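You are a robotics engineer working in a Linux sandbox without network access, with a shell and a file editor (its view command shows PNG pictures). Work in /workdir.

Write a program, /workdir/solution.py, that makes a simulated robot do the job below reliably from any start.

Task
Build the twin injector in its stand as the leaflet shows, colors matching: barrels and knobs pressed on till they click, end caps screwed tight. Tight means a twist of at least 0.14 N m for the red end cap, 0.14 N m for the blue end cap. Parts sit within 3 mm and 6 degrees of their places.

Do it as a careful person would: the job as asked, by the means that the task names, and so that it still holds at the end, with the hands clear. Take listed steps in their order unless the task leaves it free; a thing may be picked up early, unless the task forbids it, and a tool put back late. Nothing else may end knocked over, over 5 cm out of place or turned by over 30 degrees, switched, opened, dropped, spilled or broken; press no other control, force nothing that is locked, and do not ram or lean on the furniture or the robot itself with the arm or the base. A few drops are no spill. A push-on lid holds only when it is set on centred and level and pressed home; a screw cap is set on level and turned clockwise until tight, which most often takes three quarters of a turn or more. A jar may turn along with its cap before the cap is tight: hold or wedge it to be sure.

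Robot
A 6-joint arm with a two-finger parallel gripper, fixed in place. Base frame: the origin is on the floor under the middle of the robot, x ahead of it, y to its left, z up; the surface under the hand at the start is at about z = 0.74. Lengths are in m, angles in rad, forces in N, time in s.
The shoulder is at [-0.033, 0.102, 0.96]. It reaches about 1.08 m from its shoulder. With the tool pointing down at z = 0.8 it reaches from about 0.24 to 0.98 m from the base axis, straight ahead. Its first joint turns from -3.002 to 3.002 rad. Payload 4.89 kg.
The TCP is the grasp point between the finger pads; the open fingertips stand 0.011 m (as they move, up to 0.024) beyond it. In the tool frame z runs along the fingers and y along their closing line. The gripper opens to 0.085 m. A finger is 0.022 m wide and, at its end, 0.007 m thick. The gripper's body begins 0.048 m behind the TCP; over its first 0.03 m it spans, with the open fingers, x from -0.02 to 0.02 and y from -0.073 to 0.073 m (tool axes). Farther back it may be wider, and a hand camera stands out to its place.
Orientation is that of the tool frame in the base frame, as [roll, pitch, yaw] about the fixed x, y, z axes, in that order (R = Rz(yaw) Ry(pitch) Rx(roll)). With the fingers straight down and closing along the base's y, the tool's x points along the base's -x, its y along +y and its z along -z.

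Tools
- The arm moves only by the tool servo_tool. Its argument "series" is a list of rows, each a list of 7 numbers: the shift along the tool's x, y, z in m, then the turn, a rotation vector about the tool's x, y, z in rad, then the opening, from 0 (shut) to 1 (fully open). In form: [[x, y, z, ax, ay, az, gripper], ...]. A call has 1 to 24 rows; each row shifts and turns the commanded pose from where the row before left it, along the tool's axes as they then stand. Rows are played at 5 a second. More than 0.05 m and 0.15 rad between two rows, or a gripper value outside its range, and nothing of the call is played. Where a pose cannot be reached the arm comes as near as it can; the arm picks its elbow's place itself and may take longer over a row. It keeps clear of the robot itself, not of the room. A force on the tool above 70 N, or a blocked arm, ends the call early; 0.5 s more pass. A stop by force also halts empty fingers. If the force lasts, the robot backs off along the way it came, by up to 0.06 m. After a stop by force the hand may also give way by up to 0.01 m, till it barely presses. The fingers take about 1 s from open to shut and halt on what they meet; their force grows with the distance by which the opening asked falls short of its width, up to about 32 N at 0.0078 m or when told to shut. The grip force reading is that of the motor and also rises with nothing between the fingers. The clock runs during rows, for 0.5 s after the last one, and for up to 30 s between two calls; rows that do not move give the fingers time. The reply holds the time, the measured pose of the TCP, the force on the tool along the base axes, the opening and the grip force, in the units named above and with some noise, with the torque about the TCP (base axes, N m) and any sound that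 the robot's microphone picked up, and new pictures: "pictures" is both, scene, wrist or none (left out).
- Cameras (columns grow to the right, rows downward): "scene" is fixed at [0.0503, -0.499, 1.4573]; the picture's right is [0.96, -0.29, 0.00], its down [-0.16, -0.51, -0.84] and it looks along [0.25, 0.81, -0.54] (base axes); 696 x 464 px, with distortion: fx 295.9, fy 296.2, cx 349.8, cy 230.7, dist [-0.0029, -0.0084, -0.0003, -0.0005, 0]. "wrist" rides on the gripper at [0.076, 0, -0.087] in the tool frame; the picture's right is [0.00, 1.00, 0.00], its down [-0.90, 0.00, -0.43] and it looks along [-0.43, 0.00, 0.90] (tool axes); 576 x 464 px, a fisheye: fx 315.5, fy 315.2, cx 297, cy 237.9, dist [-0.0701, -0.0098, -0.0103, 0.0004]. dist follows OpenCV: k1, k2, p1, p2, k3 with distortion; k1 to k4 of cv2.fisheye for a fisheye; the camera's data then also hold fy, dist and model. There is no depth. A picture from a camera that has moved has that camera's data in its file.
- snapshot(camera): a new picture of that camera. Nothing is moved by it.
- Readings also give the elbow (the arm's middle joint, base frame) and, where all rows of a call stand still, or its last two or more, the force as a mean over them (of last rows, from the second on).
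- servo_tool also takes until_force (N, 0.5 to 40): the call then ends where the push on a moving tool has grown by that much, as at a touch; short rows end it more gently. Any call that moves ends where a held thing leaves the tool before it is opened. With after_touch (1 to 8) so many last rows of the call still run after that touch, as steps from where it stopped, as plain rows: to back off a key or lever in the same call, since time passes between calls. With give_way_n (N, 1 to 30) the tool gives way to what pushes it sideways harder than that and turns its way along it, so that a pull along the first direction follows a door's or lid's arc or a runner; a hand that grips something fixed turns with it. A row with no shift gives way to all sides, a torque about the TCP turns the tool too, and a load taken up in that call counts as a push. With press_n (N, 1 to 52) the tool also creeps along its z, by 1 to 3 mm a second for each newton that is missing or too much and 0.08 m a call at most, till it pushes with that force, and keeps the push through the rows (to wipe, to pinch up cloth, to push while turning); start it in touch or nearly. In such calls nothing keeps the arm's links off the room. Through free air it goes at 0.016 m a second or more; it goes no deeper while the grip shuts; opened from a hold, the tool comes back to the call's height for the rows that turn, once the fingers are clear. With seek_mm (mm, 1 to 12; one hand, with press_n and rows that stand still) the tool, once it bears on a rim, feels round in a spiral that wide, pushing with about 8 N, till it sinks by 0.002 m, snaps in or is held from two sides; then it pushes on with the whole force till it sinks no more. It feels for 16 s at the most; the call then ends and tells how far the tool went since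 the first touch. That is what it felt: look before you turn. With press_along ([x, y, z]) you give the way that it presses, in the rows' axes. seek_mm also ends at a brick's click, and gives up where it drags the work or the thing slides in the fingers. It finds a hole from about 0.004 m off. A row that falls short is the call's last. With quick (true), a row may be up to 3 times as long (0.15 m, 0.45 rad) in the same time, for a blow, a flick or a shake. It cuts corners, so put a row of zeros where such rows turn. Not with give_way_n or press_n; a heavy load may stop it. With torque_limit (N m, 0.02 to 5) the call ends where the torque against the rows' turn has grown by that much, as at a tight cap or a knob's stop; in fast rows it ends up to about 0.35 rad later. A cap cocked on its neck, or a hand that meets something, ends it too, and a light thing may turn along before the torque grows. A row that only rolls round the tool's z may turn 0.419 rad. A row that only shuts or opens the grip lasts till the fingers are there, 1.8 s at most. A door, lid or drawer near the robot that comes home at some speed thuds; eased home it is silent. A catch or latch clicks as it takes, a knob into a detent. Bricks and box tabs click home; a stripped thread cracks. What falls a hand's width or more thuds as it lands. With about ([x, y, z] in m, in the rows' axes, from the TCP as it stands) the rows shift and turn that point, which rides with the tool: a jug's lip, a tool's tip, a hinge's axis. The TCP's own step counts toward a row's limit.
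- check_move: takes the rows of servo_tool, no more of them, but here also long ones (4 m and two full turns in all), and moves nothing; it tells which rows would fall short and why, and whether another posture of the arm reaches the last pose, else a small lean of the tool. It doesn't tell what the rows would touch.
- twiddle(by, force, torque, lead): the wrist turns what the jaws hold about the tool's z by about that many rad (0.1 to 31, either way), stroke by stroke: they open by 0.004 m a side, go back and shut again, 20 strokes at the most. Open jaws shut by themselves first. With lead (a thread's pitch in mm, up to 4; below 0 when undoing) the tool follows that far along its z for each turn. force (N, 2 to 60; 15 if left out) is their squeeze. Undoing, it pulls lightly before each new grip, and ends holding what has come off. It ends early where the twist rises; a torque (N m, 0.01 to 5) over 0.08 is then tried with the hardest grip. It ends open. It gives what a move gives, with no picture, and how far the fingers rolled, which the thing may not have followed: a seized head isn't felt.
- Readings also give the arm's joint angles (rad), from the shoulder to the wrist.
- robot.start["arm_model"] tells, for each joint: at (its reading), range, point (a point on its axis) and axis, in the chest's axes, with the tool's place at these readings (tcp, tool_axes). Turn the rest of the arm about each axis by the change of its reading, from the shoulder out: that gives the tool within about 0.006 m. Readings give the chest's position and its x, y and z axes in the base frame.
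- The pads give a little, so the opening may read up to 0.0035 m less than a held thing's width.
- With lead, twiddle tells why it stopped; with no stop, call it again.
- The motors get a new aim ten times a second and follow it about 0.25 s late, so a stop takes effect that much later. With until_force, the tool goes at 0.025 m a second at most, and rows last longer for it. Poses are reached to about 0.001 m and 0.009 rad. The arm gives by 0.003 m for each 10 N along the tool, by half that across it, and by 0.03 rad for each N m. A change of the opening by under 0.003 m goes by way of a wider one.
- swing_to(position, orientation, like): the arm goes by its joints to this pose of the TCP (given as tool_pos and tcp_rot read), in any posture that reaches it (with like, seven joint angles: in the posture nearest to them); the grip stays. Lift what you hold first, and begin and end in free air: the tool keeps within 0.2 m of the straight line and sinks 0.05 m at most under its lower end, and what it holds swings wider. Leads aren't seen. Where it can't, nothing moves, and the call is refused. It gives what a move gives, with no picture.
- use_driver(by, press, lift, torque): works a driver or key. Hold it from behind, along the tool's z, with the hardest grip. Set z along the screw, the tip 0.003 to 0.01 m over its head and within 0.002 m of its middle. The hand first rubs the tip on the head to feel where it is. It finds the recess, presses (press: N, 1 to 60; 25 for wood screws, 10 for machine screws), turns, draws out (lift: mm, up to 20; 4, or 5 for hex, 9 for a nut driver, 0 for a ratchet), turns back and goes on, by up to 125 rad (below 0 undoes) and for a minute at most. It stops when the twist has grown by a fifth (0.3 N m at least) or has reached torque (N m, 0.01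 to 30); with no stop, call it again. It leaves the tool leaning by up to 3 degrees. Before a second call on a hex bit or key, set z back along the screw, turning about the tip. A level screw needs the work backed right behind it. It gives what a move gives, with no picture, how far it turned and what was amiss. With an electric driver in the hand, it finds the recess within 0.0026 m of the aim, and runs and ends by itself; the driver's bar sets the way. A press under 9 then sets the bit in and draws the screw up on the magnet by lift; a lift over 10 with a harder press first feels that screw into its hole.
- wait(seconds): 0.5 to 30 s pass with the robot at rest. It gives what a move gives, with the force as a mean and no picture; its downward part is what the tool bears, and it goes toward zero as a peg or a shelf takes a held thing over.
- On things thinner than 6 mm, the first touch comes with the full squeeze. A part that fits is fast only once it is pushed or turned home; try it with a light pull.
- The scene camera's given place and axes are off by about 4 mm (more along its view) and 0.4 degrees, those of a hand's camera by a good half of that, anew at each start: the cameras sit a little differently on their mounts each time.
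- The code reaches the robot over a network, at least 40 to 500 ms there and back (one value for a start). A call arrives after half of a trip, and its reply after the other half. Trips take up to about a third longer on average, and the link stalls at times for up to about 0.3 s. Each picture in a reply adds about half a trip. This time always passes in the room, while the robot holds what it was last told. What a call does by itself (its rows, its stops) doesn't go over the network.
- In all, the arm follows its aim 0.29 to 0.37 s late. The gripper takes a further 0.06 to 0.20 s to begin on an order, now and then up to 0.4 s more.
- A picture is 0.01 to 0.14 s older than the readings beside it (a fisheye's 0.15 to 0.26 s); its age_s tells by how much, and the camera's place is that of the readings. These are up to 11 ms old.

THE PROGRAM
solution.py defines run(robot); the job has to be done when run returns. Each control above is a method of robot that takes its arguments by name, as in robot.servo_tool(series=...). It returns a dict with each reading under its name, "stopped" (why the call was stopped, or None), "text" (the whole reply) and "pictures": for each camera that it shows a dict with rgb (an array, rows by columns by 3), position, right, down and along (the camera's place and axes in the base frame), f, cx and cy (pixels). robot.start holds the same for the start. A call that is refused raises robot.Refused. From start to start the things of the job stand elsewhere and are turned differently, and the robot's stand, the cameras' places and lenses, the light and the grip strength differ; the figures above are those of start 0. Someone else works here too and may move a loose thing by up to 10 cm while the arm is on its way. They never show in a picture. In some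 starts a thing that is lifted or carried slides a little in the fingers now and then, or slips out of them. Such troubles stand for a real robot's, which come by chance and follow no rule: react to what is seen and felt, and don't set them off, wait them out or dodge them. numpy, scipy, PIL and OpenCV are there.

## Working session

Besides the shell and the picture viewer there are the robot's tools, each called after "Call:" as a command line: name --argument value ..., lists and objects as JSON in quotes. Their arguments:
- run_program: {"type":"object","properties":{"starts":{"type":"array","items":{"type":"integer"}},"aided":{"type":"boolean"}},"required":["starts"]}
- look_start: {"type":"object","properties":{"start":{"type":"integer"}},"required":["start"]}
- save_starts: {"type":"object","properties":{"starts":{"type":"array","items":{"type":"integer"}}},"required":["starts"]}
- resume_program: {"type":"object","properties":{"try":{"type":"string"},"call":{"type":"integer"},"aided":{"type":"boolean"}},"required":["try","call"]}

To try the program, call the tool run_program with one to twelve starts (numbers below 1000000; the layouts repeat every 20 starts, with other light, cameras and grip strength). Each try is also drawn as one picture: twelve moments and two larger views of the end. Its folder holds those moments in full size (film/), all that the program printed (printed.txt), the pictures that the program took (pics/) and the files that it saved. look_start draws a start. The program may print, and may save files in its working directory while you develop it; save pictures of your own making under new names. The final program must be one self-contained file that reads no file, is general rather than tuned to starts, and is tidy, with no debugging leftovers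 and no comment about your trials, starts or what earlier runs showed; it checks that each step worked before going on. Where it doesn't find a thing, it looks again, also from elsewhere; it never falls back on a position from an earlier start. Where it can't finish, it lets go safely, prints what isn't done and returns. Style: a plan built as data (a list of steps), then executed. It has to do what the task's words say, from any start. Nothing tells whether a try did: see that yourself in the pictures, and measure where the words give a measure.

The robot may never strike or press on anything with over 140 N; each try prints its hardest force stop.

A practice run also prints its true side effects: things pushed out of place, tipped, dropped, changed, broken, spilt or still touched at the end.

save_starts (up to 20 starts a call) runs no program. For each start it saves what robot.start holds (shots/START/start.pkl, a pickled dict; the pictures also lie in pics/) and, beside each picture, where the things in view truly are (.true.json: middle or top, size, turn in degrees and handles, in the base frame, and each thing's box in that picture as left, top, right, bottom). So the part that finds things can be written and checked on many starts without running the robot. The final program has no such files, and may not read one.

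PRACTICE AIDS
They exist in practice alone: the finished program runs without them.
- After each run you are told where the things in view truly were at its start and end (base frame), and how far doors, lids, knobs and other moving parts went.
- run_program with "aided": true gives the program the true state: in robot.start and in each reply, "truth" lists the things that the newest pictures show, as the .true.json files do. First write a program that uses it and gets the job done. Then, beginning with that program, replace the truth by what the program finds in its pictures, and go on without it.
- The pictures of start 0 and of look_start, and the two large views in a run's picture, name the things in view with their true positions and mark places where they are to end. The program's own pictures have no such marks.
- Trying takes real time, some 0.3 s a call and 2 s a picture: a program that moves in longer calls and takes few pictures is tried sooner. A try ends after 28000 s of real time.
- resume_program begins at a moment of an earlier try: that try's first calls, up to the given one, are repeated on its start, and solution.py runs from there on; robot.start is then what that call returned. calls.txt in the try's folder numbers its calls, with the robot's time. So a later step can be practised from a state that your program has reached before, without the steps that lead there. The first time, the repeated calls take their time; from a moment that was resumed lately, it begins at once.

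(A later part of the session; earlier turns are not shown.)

View /workdir/v/a.png

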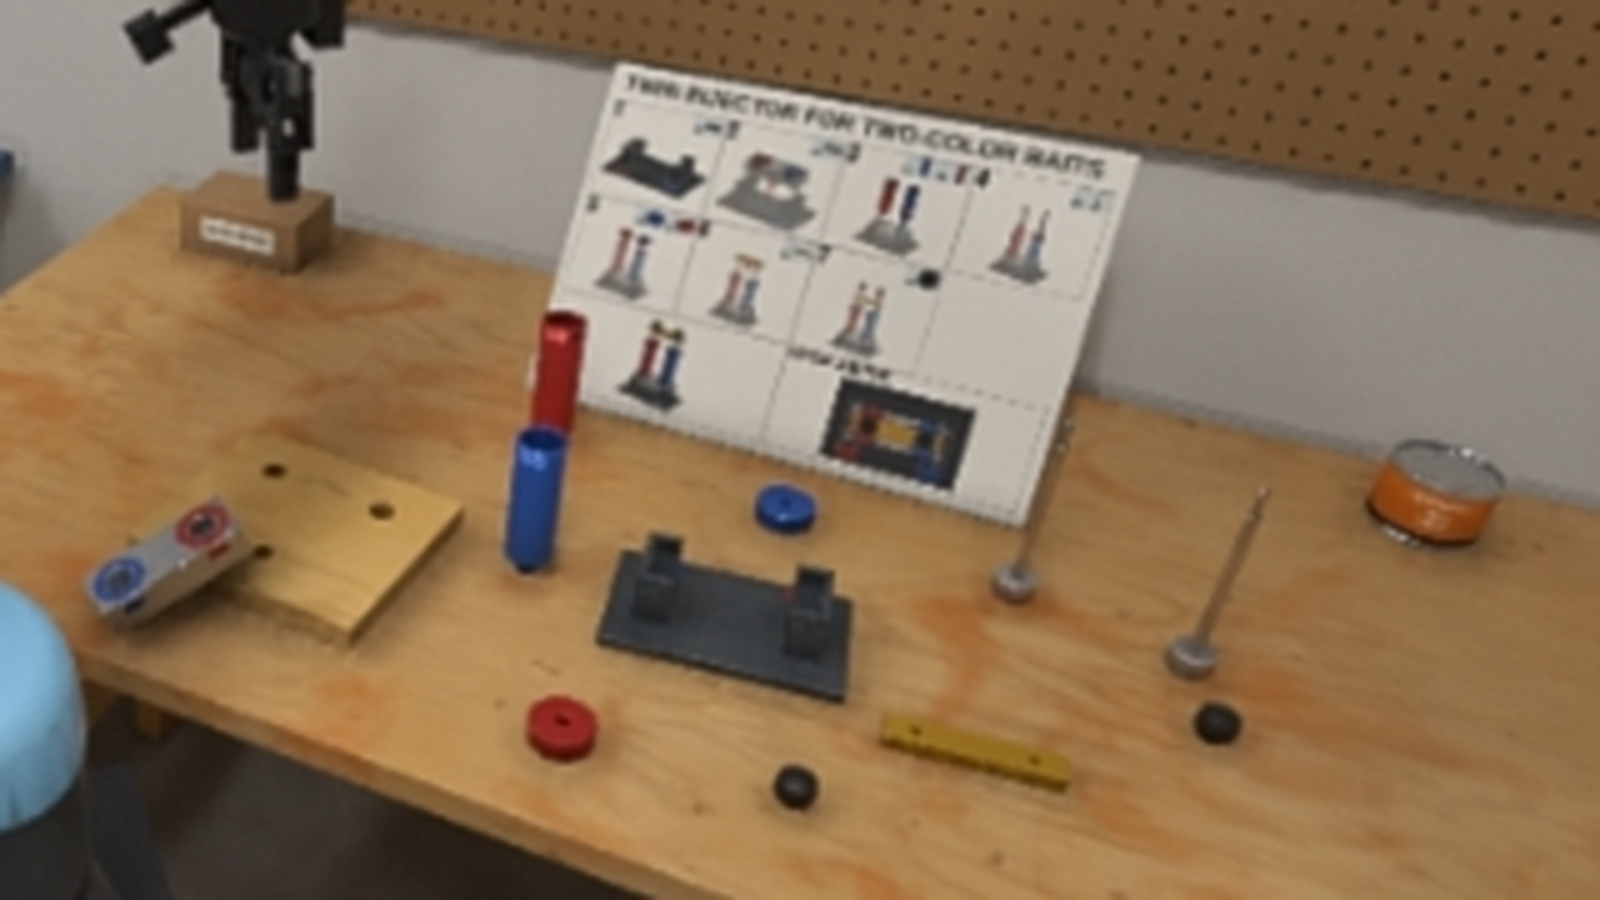

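View /workdir/v/b.png

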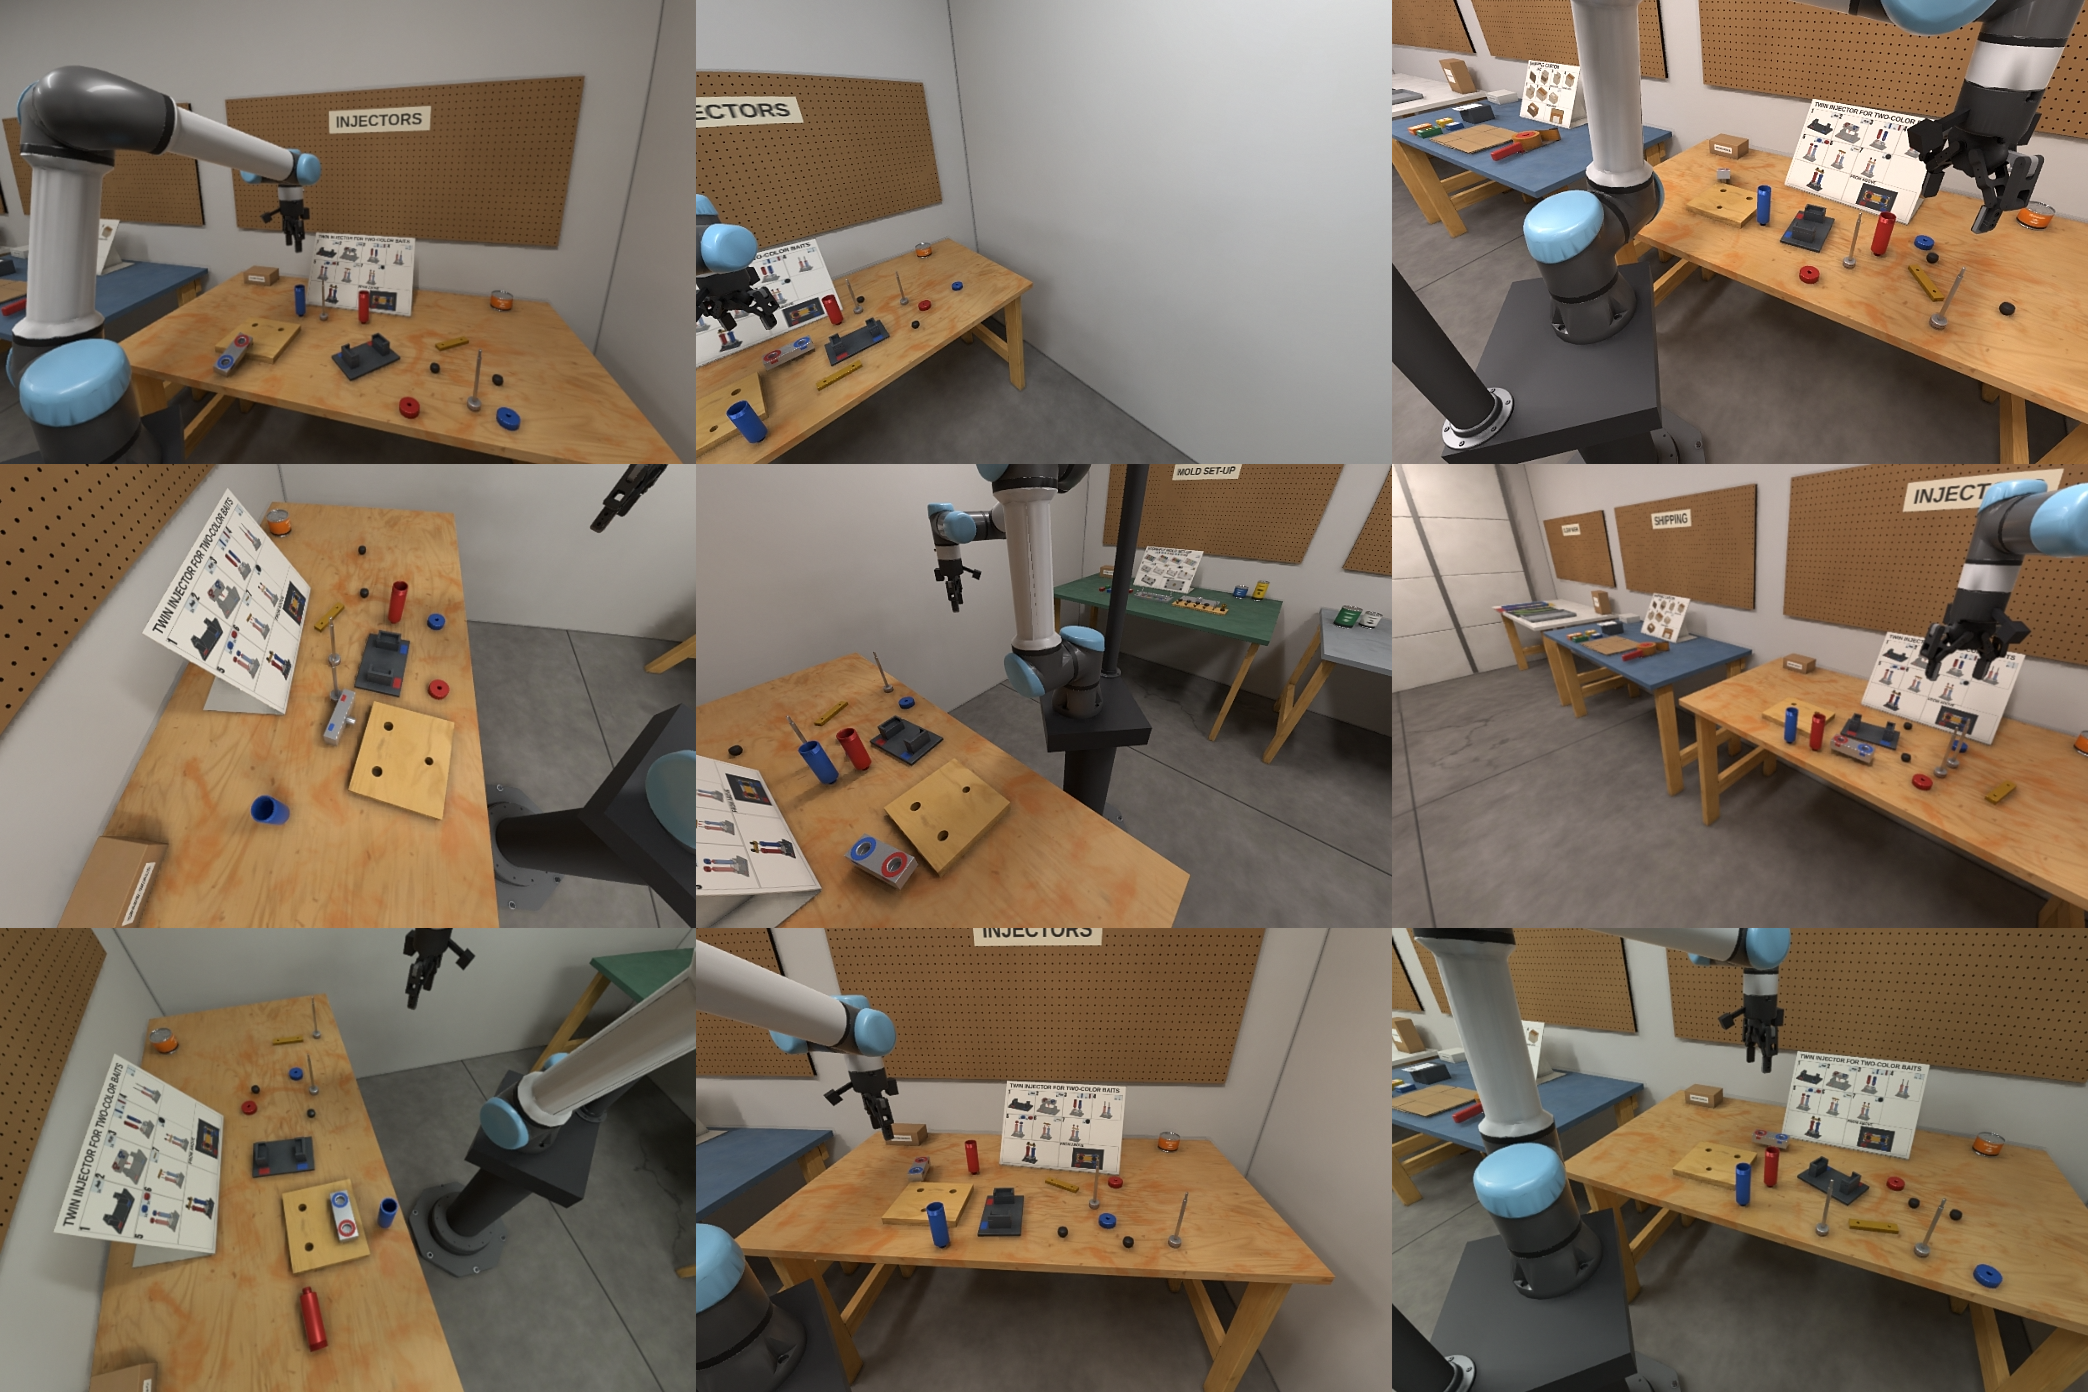

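```bash
cd /workdir; cat > dump.py <<'E'
import json,pickle,numpy as np
for s in range(20):
    d=pickle.load(open(f'shots/{s}/start.pkl','rb'))
    th={}
    print('==',s,d['tool_pos'],d['pictures']['scene']['position'], d['arm_model']['point'][0], d['chest position'])
    L=json.load(open(f'shots/{s}/pics/000_scene.true.json'))['things']
    L2=json.load(open(f'shots/{s}/pics/000_wrist.true.json'))['things']
    for t in L2:
        if not any(t['centre']==u['centre'] for u in L): L.append(t)
    o=[]
    for t in L:
        c=t['centre']
        o.append(f"{t['name'][:9]}({c[0]:.2f},{c[1]:.2f},{c[2]:.3f} r{np.hypot(c[0],c[1]):.2f} y{t['yaw']:.0f}"+(f" T{t['tilt']}" if t['tilt'] else '')+")")
    print('  ',' '.join(o))
E
python3 dump.py; python3 -c "
from PIL import Image
W=Image.new('RGB',(696*3,464*4))
for i in range(10):
    W.paste(Image.open(f'shots/{i+10}/pics/000_scene.png'),(696*(i%3),464*(i//3)))
W.save('v/b.png')
"
```

```text
== 0 [0.3438, 0.4426, 1.0367] [ 0.0503 -0.499   1.4573] [0.06, 0.0, 0.0] [0.0001, -0.0001, 0.9601]
   injector (0.62,0.19,0.766 r0.65 y142) blending (0.24,0.34,0.765 r0.41 y-171 T21) plunger(0.85,0.16,0.817 r0.86 y102) plunger(0.91,0.05,0.817 r0.91 y169) gold yoke(0.70,0.03,0.746 r0.70 y141) red barre(0.61,0.45,0.799 r0.76 y-167) red end c(0.45,0.12,0.749 r0.47 y127) push-on k(0.57,0.03,0.752 r0.57 y2) blue barr(0.51,0.29,0.799 r0.59 y113) blue end (0.73,0.29,0.749 r0.79 y-102) push-on k(0.87,-0.00,0.752 r0.87 y-118) barrel bo(0.35,0.38,0.751 r0.52 y-50)
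== 1 [0.5139, 0.368, 1.0393] [ 0.2206 -0.4989  1.2978] [0.06, 0.0, 0.0] [0.0, -0.0, 0.9599]
   injector (0.63,0.11,0.766 r0.64 y-180) blending (0.29,0.29,0.765 r0.41 y-138 T22) plunger(0.75,-0.16,0.817 r0.77 y-161) plunger(0.62,0.38,0.817 r0.72 y-146) gold yoke(0.90,0.03,0.746 r0.90 y-9) red barre(0.73,0.28,0.799 r0.78 y27) red end c(0.61,-0.09,0.749 r0.62 y170) push-on k(0.76,-0.03,0.752 r0.76 y37) blue barr(0.55,0.44,0.799 r0.71 y-101) blue end (0.78,-0.22,0.749 r0.81 y45) push-on k(0.87,-0.14,0.752 r0.88 y-174) barrel bo(0.39,0.36,0.751 r0.53 y-47) leaflet(0.82,0.44,0.873 r0.93 y-44)
== 2 [0.5444, 0.1333, 1.0226] [ 0.0512 -0.5001  1.4575] [0.06, 0.0, 0.0] [0.0001, 0.0001, 0.96]
   injector (0.76,0.09,0.766 r0.76 y-49) blending (0.69,0.26,0.764 r0.74 y-46) plunger(0.91,0.17,0.817 r0.93 y108) plunger(0.95,0.01,0.817 r0.95 y162) gold yoke(0.62,0.07,0.746 r0.63 y133) red barre(0.85,0.21,0.799 r0.88 y-107) red end c(0.92,-0.08,0.749 r0.93 y-141) push-on k(0.81,-0.09,0.752 r0.82 y98) blue barr(0.46,0.16,0.799 r0.48 y-81) blue end (1.04,-0.18,0.749 r1.06 y-31) push-on k(0.98,0.19,0.752 r1.00 y53) barrel bo(0.50,0.32,0.751 r0.59 y-45)
== 3 [0.5841, -0.1996, 1.0715] [ 0.2203 -0.499   1.2973] [0.06, 0.0, 0.0] [0.0001, 0.0001, 0.9599]
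   injector (0.60,0.22,0.766 r0.64 y-130) blending (0.43,0.58,0.765 r0.73 y78 T21) plunger(0.64,0.06,0.817 r0.64 y-62) plunger(0.72,-0.15,0.817 r0.74 y-18) gold yoke(0.78,-0.04,0.746 r0.78 y82) red barre(0.73,0.08,0.799 r0.74 y-108) red end c(0.53,0.05,0.749 r0.53 y145) push-on k(0.89,-0.16,0.752 r0.90 y-12) blue barr(0.49,0.29,0.799 r0.57 y46) blue end (0.87,0.09,0.749 r0.88 y-20) push-on k(0.85,0.02,0.752 r0.85 y-144)
== 4 [0.5121, -0.183, 1.0378] [0.4005 0.4996 1.2969] [0.06, 0.0, 0.0] [0.0, 0.0001, 0.9601]
   injector (0.66,0.20,0.766 r0.69 y-52) blending (0.59,0.37,0.762 r0.70 y122 T90) plunger(0.65,0.34,0.817 r0.74 y35) plunger(0.74,0.29,0.817 r0.79 y175) gold yoke(0.87,0.21,0.746 r0.90 y-72) red barre(0.75,0.07,0.799 r0.76 y-168) red end c(0.52,0.14,0.749 r0.54 y-32) push-on k(1.05,-0.05,0.752 r1.05 y26) blue barr(0.52,0.58,0.799 r0.77 y113) blue end (0.67,-0.01,0.749 r0.67 y-64) push-on k(0.88,0.07,0.752 r0.89 y26)
== 5 [0.4303, -0.3632, 0.9936] [0.2199 0.649  1.2973] [0.06, 0.0, 0.0] [-0.0001, -0.0002, 0.96]
   injector (0.55,0.05,0.766 r0.55 y145) blending (0.49,0.39,0.764 r0.63 y-27) plunger(0.76,0.11,0.817 r0.77 y-52) plunger(0.69,-0.22,0.817 r0.73 y42) gold yoke(0.83,-0.10,0.746 r0.83 y-105) red barre(0.63,0.14,0.799 r0.65 y156) red end c(0.73,0.02,0.749 r0.73 y-101) push-on k(1.00,0.05,0.752 r1.00 y-96) blue barr(0.69,0.17,0.799 r0.71 y51) blue end (0.60,-0.12,0.749 r0.62 y-137) push-on k(0.68,0.09,0.752 r0.69 y-38)
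== 6 [0.5494, 0.0698, 1.0882] [0.0511 0.4999 1.2975] [0.06, 0.0, 0.0] [0.0, 0.0, 0.96]
   injector (0.87,0.03,0.766 r0.87 y-125) blending (0.76,0.14,0.764 r0.77 y-131) plunger(0.66,-0.08,0.817 r0.67 y-62) plunger(0.70,-0.14,0.817 r0.71 y-22) gold yoke(0.59,-0.19,0.746 r0.62 y117) red barre(0.80,0.23,0.799 r0.83 y-50) red end c(0.63,-0.01,0.749 r0.63 y101) push-on k(0.73,-0.02,0.752 r0.73 y148) blue barr(0.84,0.30,0.799 r0.89 y63) blue end (0.78,-0.21,0.749 r0.81 y1) push-on k(0.90,-0.12,0.752 r0.91 y-81)
== 7 [0.4432, -0.0381, 1.0426] [0.2203 0.6495 1.4569] [0.06, 0.0, 0.0] [0.0002, 0.0, 0.9599]
   injector (0.60,0.39,0.766 r0.72 y-141) blending (0.36,0.46,0.766 r0.58 y-45) plunger(0.67,0.14,0.817 r0.69 y-8) plunger(0.82,-0.09,0.817 r0.83 y-161) gold yoke(0.90,-0.01,0.746 r0.90 y42) red barre(0.30,0.68,0.759 r0.74 y-132 T90) red end c(0.80,0.31,0.749 r0.86 y21) push-on k(0.62,0.23,0.752 r0.66 y91) blue barr(0.27,0.41,0.799 r0.49 y-146) blue end (0.77,0.11,0.749 r0.78 y24) push-on k(0.84,0.24,0.752 r0.87 y99)
== 8 [0.3959, 0.3195, 0.9873] [ 0.2207 -0.4991  1.2974] [0.06, 0.0, 0.0] [-0.0, -0.0001, 0.96]
   injector (0.59,0.11,0.766 r0.60 y-131) blending (0.51,0.46,0.764 r0.68 y-125 T1) plunger(0.85,-0.27,0.817 r0.89 y77) plunger(0.82,-0.03,0.817 r0.82 y-178) gold yoke(0.82,0.11,0.746 r0.83 y106) red barre(0.65,0.36,0.799 r0.75 y73) red end c(0.96,0.00,0.749 r0.96 y-73) push-on k(0.76,-0.19,0.752 r0.78 y5) blue barr(0.42,0.11,0.799 r0.43 y-129) blue end (0.79,-0.10,0.749 r0.79 y-9) push-on k(0.66,-0.06,0.752 r0.67 y-54) barrel bo(0.47,0.28,0.751 r0.55 y-45)
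== 9 [0.5588, 0.2066, 1.0693] [ 0.2204 -0.4991  1.2974] [0.06, 0.0, 0.0] [-0.0002, 0.0001, 0.96]
   injector (0.74,0.07,0.766 r0.75 y110) blending (0.67,0.32,0.764 r0.75 y-45) plunger(0.60,-0.07,0.817 r0.61 y162) plunger(0.77,-0.21,0.817 r0.80 y-61) gold yoke(0.73,-0.11,0.746 r0.74 y-32) red barre(0.57,0.13,0.799 r0.59 y29) red end c(0.90,-0.00,0.749 r0.90 y-66) push-on k(0.94,-0.16,0.752 r0.96 y117) blue barr(0.47,0.09,0.799 r0.48 y175) blue end (0.84,-0.31,0.749 r0.90 y-77) push-on k(0.88,-0.09,0.752 r0.89 y152) barrel bo(0.47,0.28,0.751 r0.55 y-45)
== 10 [0.3671, 0.2966, 0.996] [0.4001 0.6495 1.4569] [0.06, 0.0, 0.0] [0.0, -0.0001, 0.96]
   injector (0.62,0.20,0.766 r0.65 y-142) blending (0.70,0.35,0.764 r0.78 y-75) plunger(0.76,0.28,0.817 r0.81 y-147) plunger(0.72,0.04,0.817 r0.73 y-166) gold yoke(0.95,-0.17,0.746 r0.97 y152) red barre(0.50,0.13,0.799 r0.51 y-178) red end c(0.86,-0.04,0.749 r0.86 y-11) push-on k(0.82,-0.09,0.752 r0.82 y45) blue barr(0.35,0.29,0.799 r0.46 y-136) blue end (0.99,-0.09,0.749 r0.99 y-163) push-on k(0.72,-0.03,0.752 r0.72 y-87) barrel bo(0.47,0.35,0.751 r0.59 y-45)
== 11 [0.463, -0.0735, 1.0557] [0.0504 0.649  1.2975] [0.06, 0.0, 0.0] [-0.0002, 0.0001, 0.96]
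   injector (0.65,0.23,0.766 r0.69 y-55) blending (0.44,0.10,0.764 r0.45 y156) plunger(0.61,-0.15,0.817 r0.63 y-67) plunger(0.84,-0.20,0.817 r0.87 y-123) gold yoke(0.72,-0.03,0.746 r0.72 y-167) red barre(0.51,0.36,0.799 r0.63 y30) red end c(0.61,-0.02,0.749 r0.61 y-130) push-on k(0.63,0.06,0.752 r0.63 y-67) blue barr(0.48,0.20,0.799 r0.52 y130) blue end (0.85,-0.03,0.749 r0.85 y44) push-on k(0.74,0.13,0.752 r0.76 y-135)
== 12 [0.5137, 0.3112, 0.9938] [ 0.0503 -0.4991  1.4572] [0.06, 0.0, 0.0] [-0.0001, -0.0001, 0.96]
   injector (0.77,0.25,0.766 r0.81 y11) blending (0.60,0.57,0.765 r0.83 y93 T21) plunger(0.96,0.06,0.817 r0.96 y-6) plunger(0.83,0.06,0.817 r0.83 y-86) gold yoke(0.90,0.16,0.746 r0.92 y36) red barre(0.58,0.12,0.799 r0.60 y-41) red end c(0.68,0.07,0.749 r0.68 y-48) push-on k(0.99,0.15,0.752 r1.00 y76) blue barr(0.42,0.28,0.799 r0.50 y19) blue end (0.91,-0.00,0.749 r0.91 y151) push-on k(0.99,-0.06,0.752 r0.99 y-102) barrel bo(0.60,0.43,0.751 r0.74 y-14)
== 13 [0.607, 0.1409, 1.0435] [ 0.0521 -0.6489  1.456 ] [0.06, 0.0, 0.0] [-0.0, 0.0001, 0.9599]
   injector (0.67,-0.24,0.766 r0.71 y-120) blending (0.43,-0.10,0.764 r0.44 y-177) plunger(0.52,-0.27,0.817 r0.59 y-42) plunger(0.68,-0.40,0.817 r0.79 y138) gold yoke(0.62,-0.59,0.746 r0.85 y90) red barre(0.63,0.15,0.799 r0.64 y62) red end c(0.45,-0.21,0.749 r0.50 y-167) push-on k(0.55,-0.34,0.752 r0.65 y82) blue barr(0.38,0.07,0.799 r0.39 y151) blue end (0.52,-0.46,0.749 r0.70 y-12) push-on k(0.59,-0.71,0.752 r0.93 y-6) barrel bo(0.53,0.02,0.751 r0.53 y-90)
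== 14 [0.5111, 0.2302, 0.994] [ 0.2205 -0.6491  1.2973] [0.06, 0.0, 0.0] [0.0, -0.0001, 0.96]
   injector (0.61,0.20,0.766 r0.64 y31) blending (0.21,0.29,0.765 r0.36 y45 T21) plunger(0.72,-0.17,0.817 r0.74 y-42) plunger(0.87,0.14,0.817 r0.88 y-43) gold yoke(0.54,-0.04,0.746 r0.54 y-171) red barre(0.43,0.16,0.799 r0.46 y-10) red end c(0.61,-0.11,0.749 r0.62 y-1) push-on k(0.67,-0.19,0.752 r0.69 y-64) blue barr(0.52,0.39,0.799 r0.65 y64) blue end (0.50,0.09,0.749 r0.51 y139) push-on k(0.72,0.10,0.752 r0.73 y140) barrel bo(0.34,0.34,0.751 r0.48 y-32) leaflet(0.74,0.40,0.873 r0.84 y-43)
== 15 [0.545, 0.1305, 1.0546] [ 0.2208 -0.6495  1.4573] [0.06, 0.0, 0.0] [0.0001, -0.0, 0.96]
   injector (0.61,0.11,0.766 r0.62 y-170) blending (0.74,0.27,0.764 r0.78 y141) plunger(0.77,0.05,0.817 r0.78 y-99) plunger(0.83,0.22,0.817 r0.86 y-78) gold yoke(0.87,-0.07,0.746 r0.87 y-51) red barre(0.60,0.41,0.799 r0.73 y-60) red end c(1.00,-0.11,0.749 r1.00 y-5) push-on k(0.73,-0.09,0.752 r0.73 y-72) blue barr(0.48,0.49,0.759 r0.69 y134 T90) blue end (0.97,0.19,0.749 r0.99 y-125) push-on k(0.65,-0.05,0.752 r0.65 y64) barrel bo(0.39,0.33,0.751 r0.51 y-45)
== 16 [0.5266, -0.0713, 0.9905] [0.4004 0.6495 1.2969] [0.06, 0.0, 0.0] [-0.0, 0.0, 0.9601]
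   injector (0.71,0.33,0.766 r0.78 y131) blending (0.48,0.65,0.765 r0.81 y-176 T21) plunger(0.67,0.17,0.817 r0.69 y-29) plunger(0.80,-0.06,0.817 r0.81 y27) gold yoke(0.62,0.05,0.746 r0.62 y77) red barre(0.53,0.32,0.799 r0.62 y-115) red end c(0.58,0.23,0.749 r0.62 y-63) push-on k(0.76,-0.03,0.752 r0.76 y-132) blue barr(0.36,0.33,0.799 r0.49 y-111) blue end (0.83,0.13,0.749 r0.84 y127) push-on k(0.75,0.10,0.752 r0.76 y-73)
== 17 [0.3885, 0.2692, 1.0836] [0.4005 0.6491 1.4572] [0.06, 0.0, 0.0] [-0.0, -0.0, 0.9601]
   injector (0.62,-0.05,0.766 r0.62 y134) blending (0.53,0.37,0.764 r0.65 y-171) plunger(0.68,-0.18,0.817 r0.70 y-41) plunger(0.77,0.07,0.817 r0.77 y76) gold yoke(0.49,0.08,0.746 r0.50 y-145) red barre(0.64,0.28,0.799 r0.70 y178) red end c(0.74,-0.01,0.749 r0.74 y-15) push-on k(0.75,-0.18,0.752 r0.77 y-109) blue barr(0.45,0.18,0.799 r0.49 y21) blue end (0.78,-0.07,0.749 r0.78 y-136) push-on k(0.81,0.13,0.752 r0.82 y62) barrel bo(0.36,0.32,0.751 r0.48 y-45)
== 18 [0.6105, 0.1463, 1.0792] [ 0.2206 -0.6491  1.4576] [0.06, 0.0, 0.0] [0.0, 0.0001, 0.96]
   injector (0.77,0.22,0.766 r0.80 y-128) blending (0.46,0.33,0.764 r0.56 y-126) plunger(0.70,0.00,0.817 r0.70 y87) plunger(0.60,0.27,0.817 r0.65 y-12) gold yoke(0.79,-0.04,0.746 r0.79 y25) red barre(0.65,0.32,0.799 r0.72 y24) red end c(0.90,0.06,0.749 r0.90 y-59) push-on k(0.64,0.16,0.752 r0.66 y74) blue barr(0.50,0.22,0.799 r0.55 y123) blue end (0.59,0.42,0.749 r0.72 y-114) push-on k(0.62,0.08,0.752 r0.62 y-70)
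== 19 [0.4728, 0.3647, 1.0138] [ 0.4001 -0.6489  1.2974] [0.06, 0.0, 0.0] [-0.0001, 0.0001, 0.9602]
   injector (0.71,0.10,0.766 r0.72 y20) blending (0.55,0.17,0.764 r0.57 y-96) plunger(0.63,-0.03,0.817 r0.63 y-6) plunger(0.89,0.04,0.817 r0.89 y-123) gold yoke(0.81,-0.05,0.746 r0.81 y-178) red barre(0.58,0.53,0.799 r0.79 y135) red end c(0.89,-0.27,0.749 r0.93 y-117) push-on k(0.57,0.05,0.752 r0.57 y-176) blue barr(0.64,0.26,0.799 r0.69 y130) blue end (0.95,-0.00,0.749 r0.95 y7) push-on k(0.74,-0.12,0.752 r0.75 y-64) barrel bo(0.47,0.35,0.751 r0.59 y-45)
```

View /workdir/v/b.png

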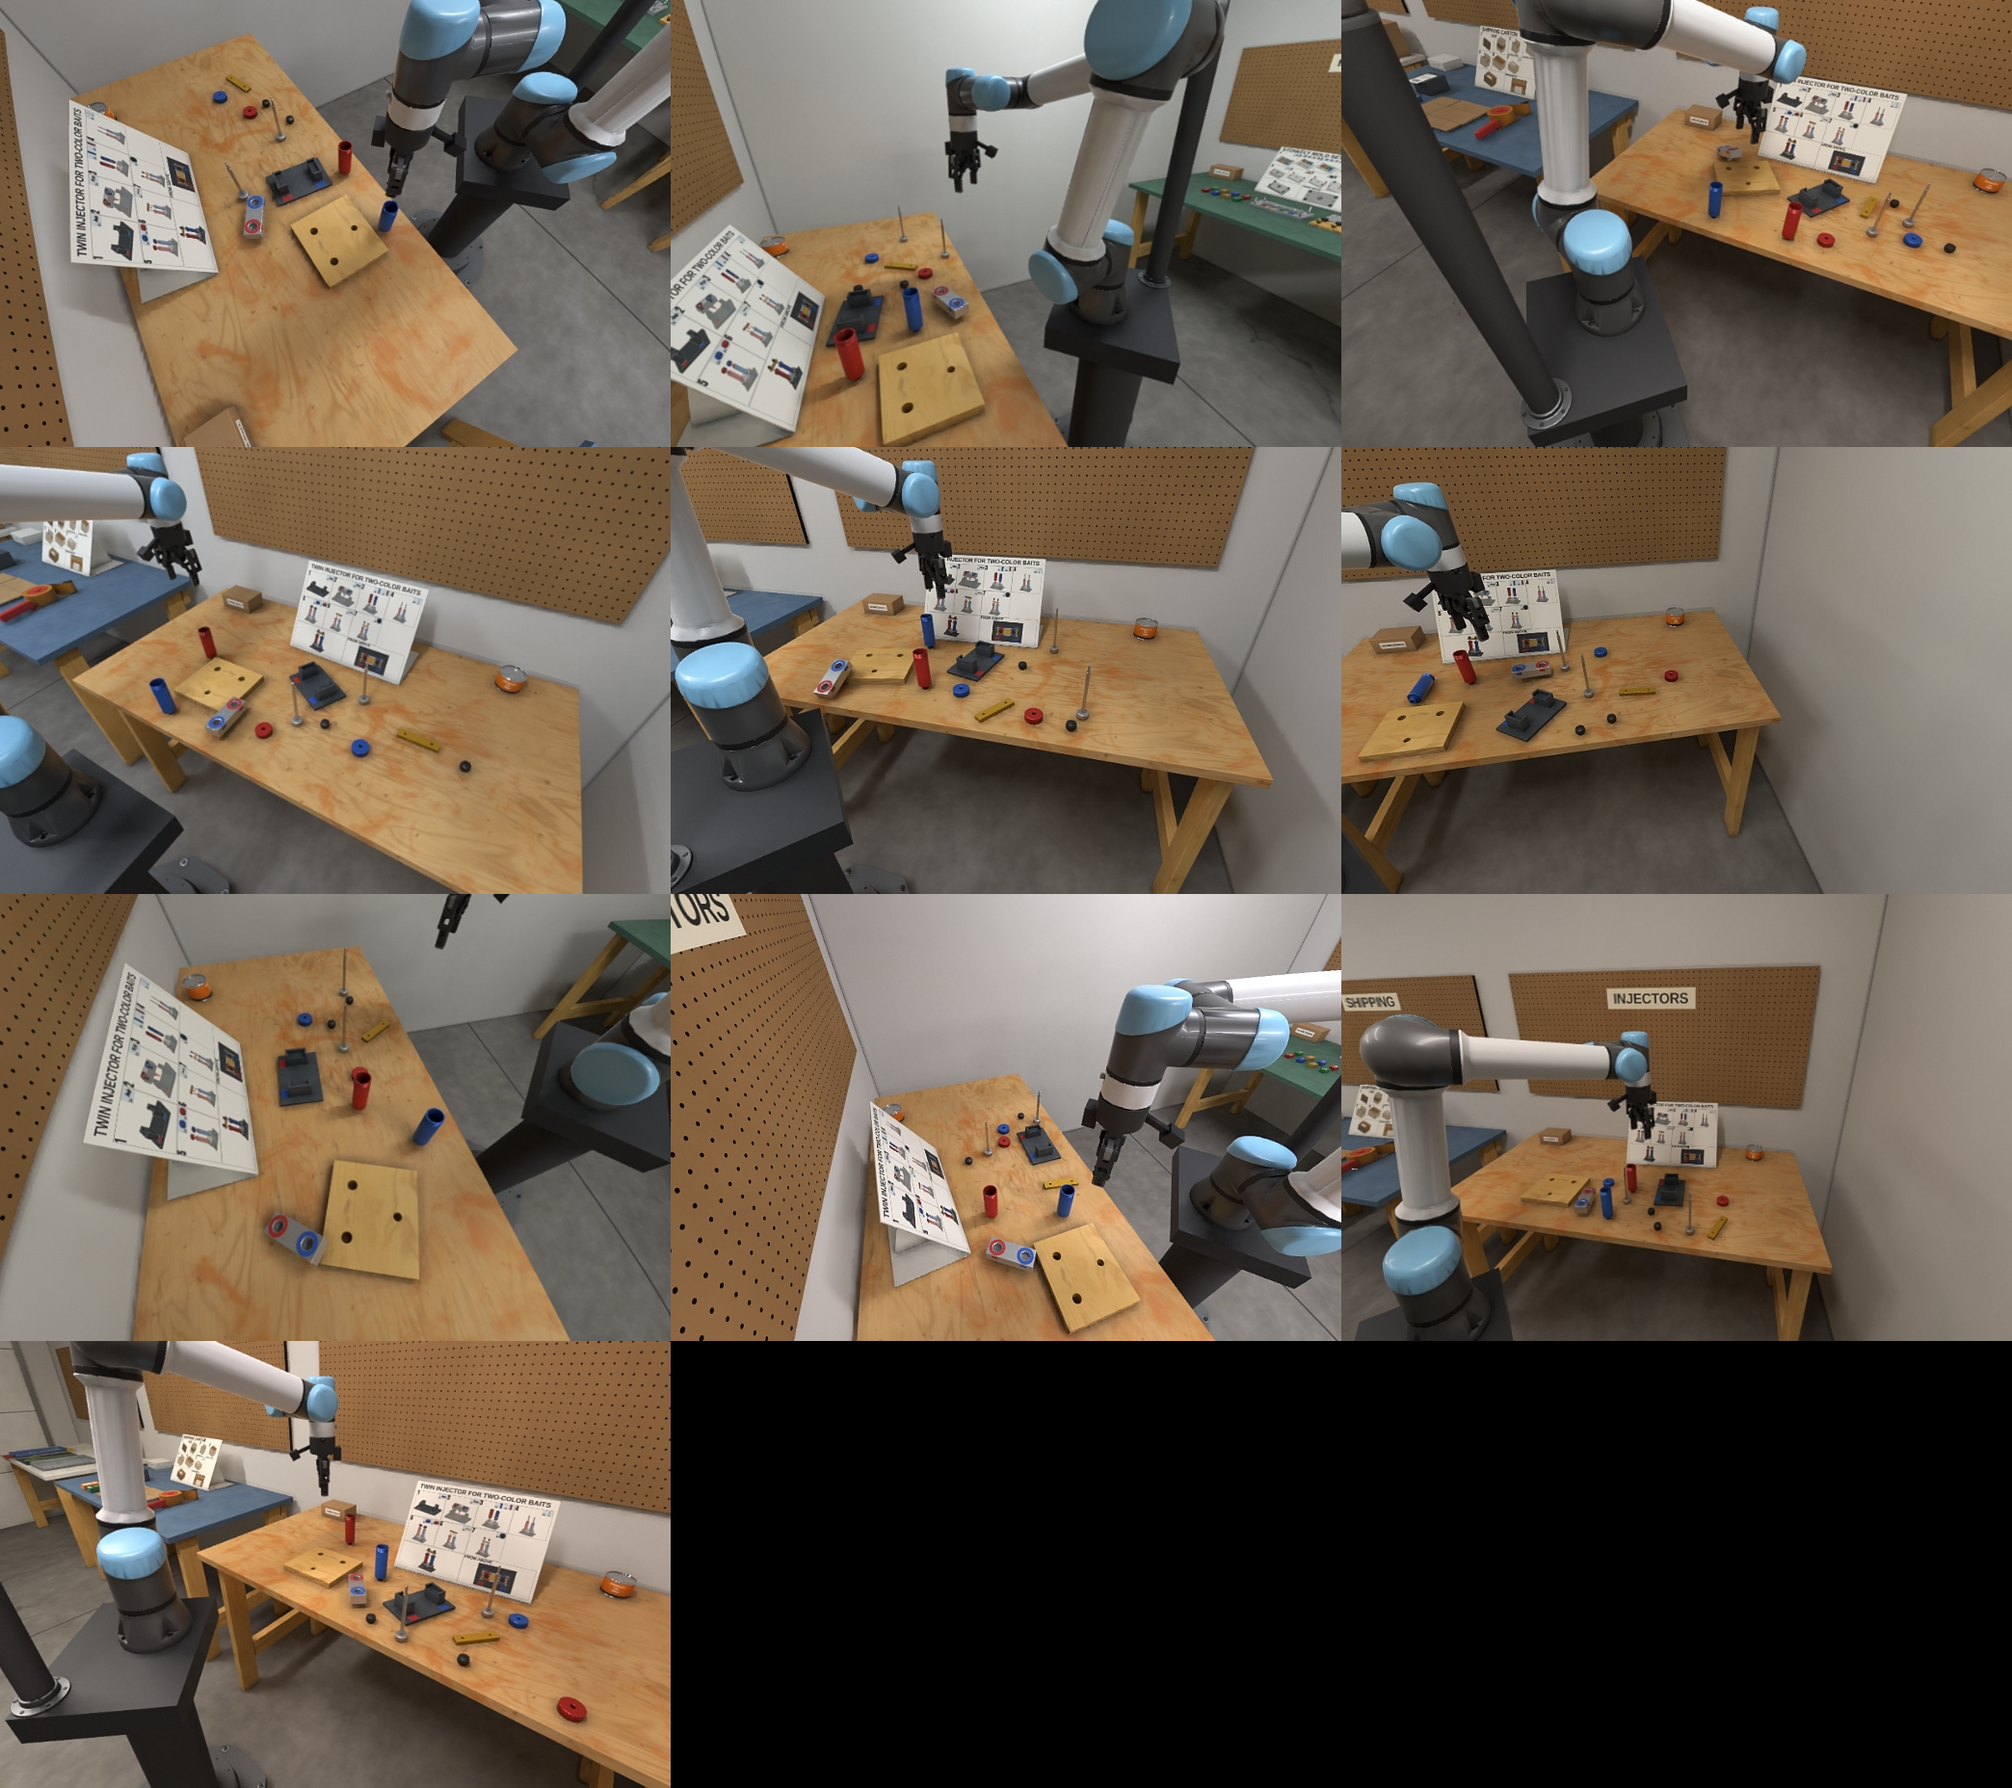

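```bash
cd /workdir; cat > lib0.py <<'E'
import numpy as np, pickle
from scipy.spatial.transform import Rotation as Rot
def Rof(r): return Rot.from_euler('xyz',r['tcp_rot']).as_matrix()
def down(yaw, lean=0.0):
    # camera side (tool +x) points to direction yaw+pi; lean>0 tips fingers toward direction yaw
    R=np.array([[-1,0,0],[0,1,0],[0,0,-1.]])
    return Rot.from_euler('z',yaw).as_matrix()@Rot.from_euler('y',-lean).as_matrix()@R
class Arm:
    def __init__(s,robot):
        s.r=robot; s.last=robot.start; s.g=1.0
    @property
    def p(s): return np.array(s.last['tool_pos'])
    @property
    def R(s): return Rof(s.last)
    def rows(s,p,R,step=0.045,astep=0.14,g=None):
        p0,R0=s.p,s.R
        rv=Rot.from_matrix(R0.T@R).as_rotvec()
        n=max(1,int(np.ceil(max(np.linalg.norm(p-p0)/step,np.linalg.norm(rv)/astep))))
        out=[]
        for i in range(n):
            Ri=R0@Rot.from_rotvec(rv*i/n).as_matrix()
            out.append([*map(float,Ri.T@(p-p0)/n),*map(float,rv/n),float(s.g if g is None else g)])
        return out
    def move(s,p,R=None,pictures='none',hold=0,step=0.045,astep=0.14,**kw):
        R=s.R if R is None else R
        rows=s.rows(np.array(p,float),R,step,astep)+[[0]*6+[s.g]]*hold
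        while rows:
            ch,rows=rows[:24],rows[24:]
            a=dict(kw)
            if pictures!='none' and not rows: a['pictures']=pictures
            else: a['pictures']='none'
            s.last=s.r.servo_tool(series=ch,**a)
            if s.last['stopped']: break
        return s.last
    def cam_to(s,target,dist,yaw,lean,**kw):
        R=down(yaw,lean)
        al=R@np.array([-0.4293,0,0.9032])
        c=np.array(target)-al*dist
        return s.move(c-R@np.array([0.076,0,-0.087]),R,**kw)
E
cat > ex1.py <<'E'
def run(robot):
    a=Arm(robot)
    print(robot.start['truth'])
    y=np.radians(45)
    a.move([0.45,0.3,1.1],down(y))
    r=a.cam_to([0.79,0.43,0.90],0.30,y,np.radians(40),pictures='wrist',hold=2)
    print(r['text']); print({k:v for k,v in r.items() if k not in('pictures','text')})
    for dx,dz in [(-.1,.06),(0,.06),(.1,.06),(.1,-.02),(0,-.02),(-.1,-.02)]:
        t=np.array([0.79+dx*.707+dz*.4,0.43-dx*.707+dz*.4,0.90+dz])
        r=a.cam_to(t,0.19,y,np.radians(25),pictures='wrist',hold=2)
        print(r['tool_pos'],r['stopped'],r['time_s'])
E
cat lib0.py ex1.py > solution.py
```

```text
(no output)
```

Call:
run_program --starts '[9]' --aided true

```text
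start 9: the program ran to its end; ended at 16 s after 8 calls; force stops 0; side effects: none; picture: runs/002_start9/film.png
truly, at the start (base frame, m): injector stand middle [0.743, 0.075, 0.766], turned 110.0 degrees; blending block middle [0.672, 0.324, 0.764], turned -45.0 degrees; plunger middle [0.605, -0.074, 0.817], turned 162.0 degrees; plunger middle [0.772, -0.21, 0.817], turned -61.0 degrees; gold yoke middle [0.728, -0.109, 0.746], turned -32.0 degrees; red barrel middle [0.574, 0.133, 0.799], turned 29.0 degrees; red end cap middle [0.902, -0.002, 0.749], turned -66.0 degrees; push-on knob middle [0.942, -0.16, 0.752], turned 117.0 degrees; blue barrel middle [0.472, 0.09, 0.799], turned 175.0 degrees; blue end cap middle [0.842, -0.312, 0.749], turned -77.0 degrees; push-on knob middle [0.881, -0.086, 0.752], turned 152.0 degrees; barrel board middle [0.467, 0.283, 0.751], turned -45.0 degrees
truly, at the end (base frame, m): injector stand middle [0.743, 0.075, 0.766], turned 110.0 degrees; blending block middle [0.672, 0.324, 0.764], turned -45.0 degrees; plunger middle [0.605, -0.074, 0.817], turned 162.0 degrees; plunger middle [0.772, -0.21, 0.817], turned -61.0 degrees; gold yoke middle [0.728, -0.109, 0.746], turned -32.0 degrees; red barrel middle [0.574, 0.133, 0.799], turned 29.0 degrees; red end cap middle [0.902, -0.002, 0.749], turned -66.0 degrees; push-on knob middle [0.942, -0.16, 0.752], turned 117.0 degrees; blue barrel middle [0.472, 0.09, 0.799], turned 175.0 degrees; blue end cap middle [0.842, -0.312, 0.749], turned -77.0 degrees; push-on knob middle [0.881, -0.086, 0.752], turned 152.0 degrees; barrel board middle [0.467, 0.283, 0.751], turned -45.0 degrees; leaflet middle [0.959, 0.3, 0.873], turned -44.0 degrees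; seal carton middle [0.58, 0.778, 0.77], turned -45.0 degrees
, 'tcp_rot': [3.133, 0.7, -2.358], 'force': [-0.3, -0.1, -0.1], 'mean force': [0.47, 0.43, 0.54], 'moment': [-0.03, -0.03, -0.02], 'width': 0.0851, 'grip_force': 0.0, 'joint angles': [0.141, 0.312, 0.0, 1.88, 2.78, 1.166, -0.524], 'elbow': [0.1898, 0.0238, 1.3633], "joints allow a turn about the tool's z of": [3.491, -2.443], 'chest position': [-0.0002, 0.0001, 0.96], 'chest axes': [[1.0, 0.0, 0.0], [0.0, 1.0, 0.0], [0.0, 0.0, 1.0]], 'truth': [{'name': 'injector stand', 'centre': [0.743, 0.075, 0.766], 'size': [0.17, 0.11, 0.052], 'yaw': 110.0, 'tilt': 0, 'foot_top_z': [0.74, 0.792]}, {'name': 'blending block', 'centre': [0.672, 0.324, 0.764], 'size': [0.118, 0.044, 0.048], 'yaw': -45.0, 'tilt': 0, 'foot_top_z': [0.74, 0.788]}, {'name': 'plunger', 'centre': [0.605, -0.074, 0.817], 'size': [0.03, 0.029, 0.155], 'yaw': 162.0, 'tilt': 0, 'foot_top_z': [0.74, 0.895]}, {'name': 'plunger', 'centre': [0.772, -0.21, 0.817], 'size': [0.03, 0.029, 0.155], 'yaw': -61.0, 'tilt': 0, 'foot_top_z': [0.74, 0.895]}, {'name': 'gold yoke', 'centre': [0.728, -0.109, 0.746], 'size': [0.112, 0.024, 0.012], 'yaw': -32.0, 'tilt': 0, 'foot_top_z': [0.74, 0.752]}, {'name': 'red barrel', 'centre': [0.574, 0.133, 0.799], 'size': [0.038, 0.038, 0.119], 'yaw': 29.0, 'tilt': 0, 'foot_top_z': [0.74, 0.859]}, {'name': 'red end cap', 'centre': [0.902, -0.002, 0.749], 'size': [0.047, 0.046, 0.018], 'yaw': -66.0, 'tilt': 0, 'foot_top_z': [0.74, 0.758]}, {'name': 'push-on knob', 'centre': [0.942, -0.16, 0.752], 'size': [0.028, 0.028, 0.023], 'yaw': 117.0, 'tilt': 0, 'foot_top_z': [0.74, 0.763]}, {'name': 'blue barrel', 'centre': [0.472, 0.09, 0.799], 'size': [0.038, 0.038, 0.119], 'yaw': 175.0, 'tilt': 0, 'foot_top_z': [0.74, 0.859]}, {'name': 'blue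 end cap', 'centre': [0.842, -0.312, 0.749], 'size': [0.047, 0.046, 0.018], 'yaw': -77.0, 'tilt': 0, 'foot_top_z': [0.74, 0.758]}, {'name': 'push-on knob', 'centre': [0.881, -0.086, 0.752], 'size': [0.028, 0.028, 0.023], 'yaw': 152.0, 'tilt': 0, 'foot_top_z': [0.74, 0.763]}, {'name': 'leaflet', 'centre': [0.959, 0.3, 0.873], 'size': [0.42, 0.193, 0.265], 'yaw': -44.0, 'tilt': 0, 'foot_top_z': [0.74, 1.005]}, {'name': 'barrel board', 'centre': [0.467, 0.283, 0.751], 'size': [0.2, 0.18, 0.022], 'yaw': -45.0, 'tilt': 0, 'foot_top_z': [0.74, 0.762]}]}
[0.715, 0.495, 1.0352] None 6.5
[0.7863, 0.4259, 1.0352] None 8.4
[0.8567, 0.354, 1.0324] None 10.3
[0.8237, 0.3219, 0.9554] None 12.1
[0.7538, 0.393, 0.9552] None 14.0
[0.6812, 0.4638, 0.9531] None 15.8
```

```bash
cd /workdir; ls runs/002_start9 runs/002_start9/pics runs/002_start9/film; cat runs/002_start9/calls.txt; grep -n -A22 '^time_s' runs/002_start9/printed.txt | cut -c1-300 | head -40
cat > mont.py <<'E'
import sys
from PIL import Image, ImageDraw
def mont(files,out,cols=3,scale=1.0):
    ims=[Image.open(f).convert('RGB') for f in files]
    w=int(max(i.width for i in ims)*scale);h=int(max(i.height for i in ims)*scale)
    W=Image.new('RGB',(w*cols,h*((len(ims)+cols-1)//cols)))
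    for i,(im,f) in enumerate(zip(ims,files)):
        im=im.resize((int(im.width*scale),int(im.height*scale)),Image.LANCZOS)
        ImageDraw.Draw(im).text((3,3),f.split('/')[-1],fill=(255,255,0))
        W.paste(im,(w*(i%cols),h*(i//cols)))
    W.save(out)
if __name__=='__main__':
    mont(sys.argv[4:],sys.argv[1],int(sys.argv[2]),float(sys.argv[3]))
E
python3 mont.py v/a.png 3 1 runs/002_start9/pics/*wrist.png
```

```text
runs/002_start9:
calls.txt
film
film.png
pics
printed.txt
solution.py

runs/002_start9/film:
00_0s.png
01_0s.png
02_7s.png
03_7s.png
04_7s.png
05_7s.png
06_12s.png
07_12s.png
08_12s.png
09_12s.png
10_16s.png
11_16s.png

runs/002_start9/pics:
000_scene.json
000_scene.png
000_wrist.json
000_wrist.png
002_wrist.json
002_wrist.png
003_wrist.json
003_wrist.png
005_wrist.json
005_wrist.png
006_wrist.json
006_wrist.png
007_wrist.json
007_wrist.png
009_wrist.json
009_wrist.png
010_wrist.json
010_wrist.png
1 1.9 s servo_tool
2 4.3 s servo_tool
3 6.5 s servo_tool
4 8.4 s servo_tool
5 10.3 s servo_tool
6 12.1 s servo_tool
7 14.0 s servo_tool
8 15.8 s servo_tool
2:time_s: 4.3
3-tool_pos: [0.6775, 0.3188, 1.0064]
4-tcp_rot: [3.133, 0.7, -2.358]
5-force: [-0.3, -0.1, -0.1]
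6-mean force: [0.47, 0.43, 0.54]
7-moment: [-0.03, -0.03, -0.02]
8-width: 0.0851
9-grip_force: 0.0
10-joint angles: [0.141, 0.312, 0.0, 1.88, 2.78, 1.166, -0.524]
11-elbow: [0.1898, 0.0238, 1.3633]
12-joints allow a turn about the tool's z of: [3.491, -2.443]
13-chest position: [-0.0002, 0.0001, 0.96]
14-chest axes: [[1.0, 0.0, 0.0], [0.0, 1.0, 0.0], [0.0, 0.0, 1.0]]
15-{'stopped': None, 'time_s': 4.3, 'tool_pos': [0.6775, 0.3188, 1.0064], 'tcp_rot': [3.133, 0.7, -2.358], 'force': [-0.3, -0.1, -0.1], 'mean force': [0.47, 0.43, 0.54], 'moment': [-0.03, -0.03, -0.02], 'width': 0.0851, 'grip_force': 0.0, 'joint angles': [0.141, 0.312, 0.0, 1.88, 2.78, 1.166, -0.524
16-[0.715, 0.495, 1.0352] None 6.5
17-[0.7863, 0.4259, 1.0352] None 8.4
18-[0.8567, 0.354, 1.0324] None 10.3
19-[0.8237, 0.3219, 0.9554] None 12.1
20-[0.7538, 0.393, 0.9552] None 14.0
21-[0.6812, 0.4638, 0.9531] None 15.8
```

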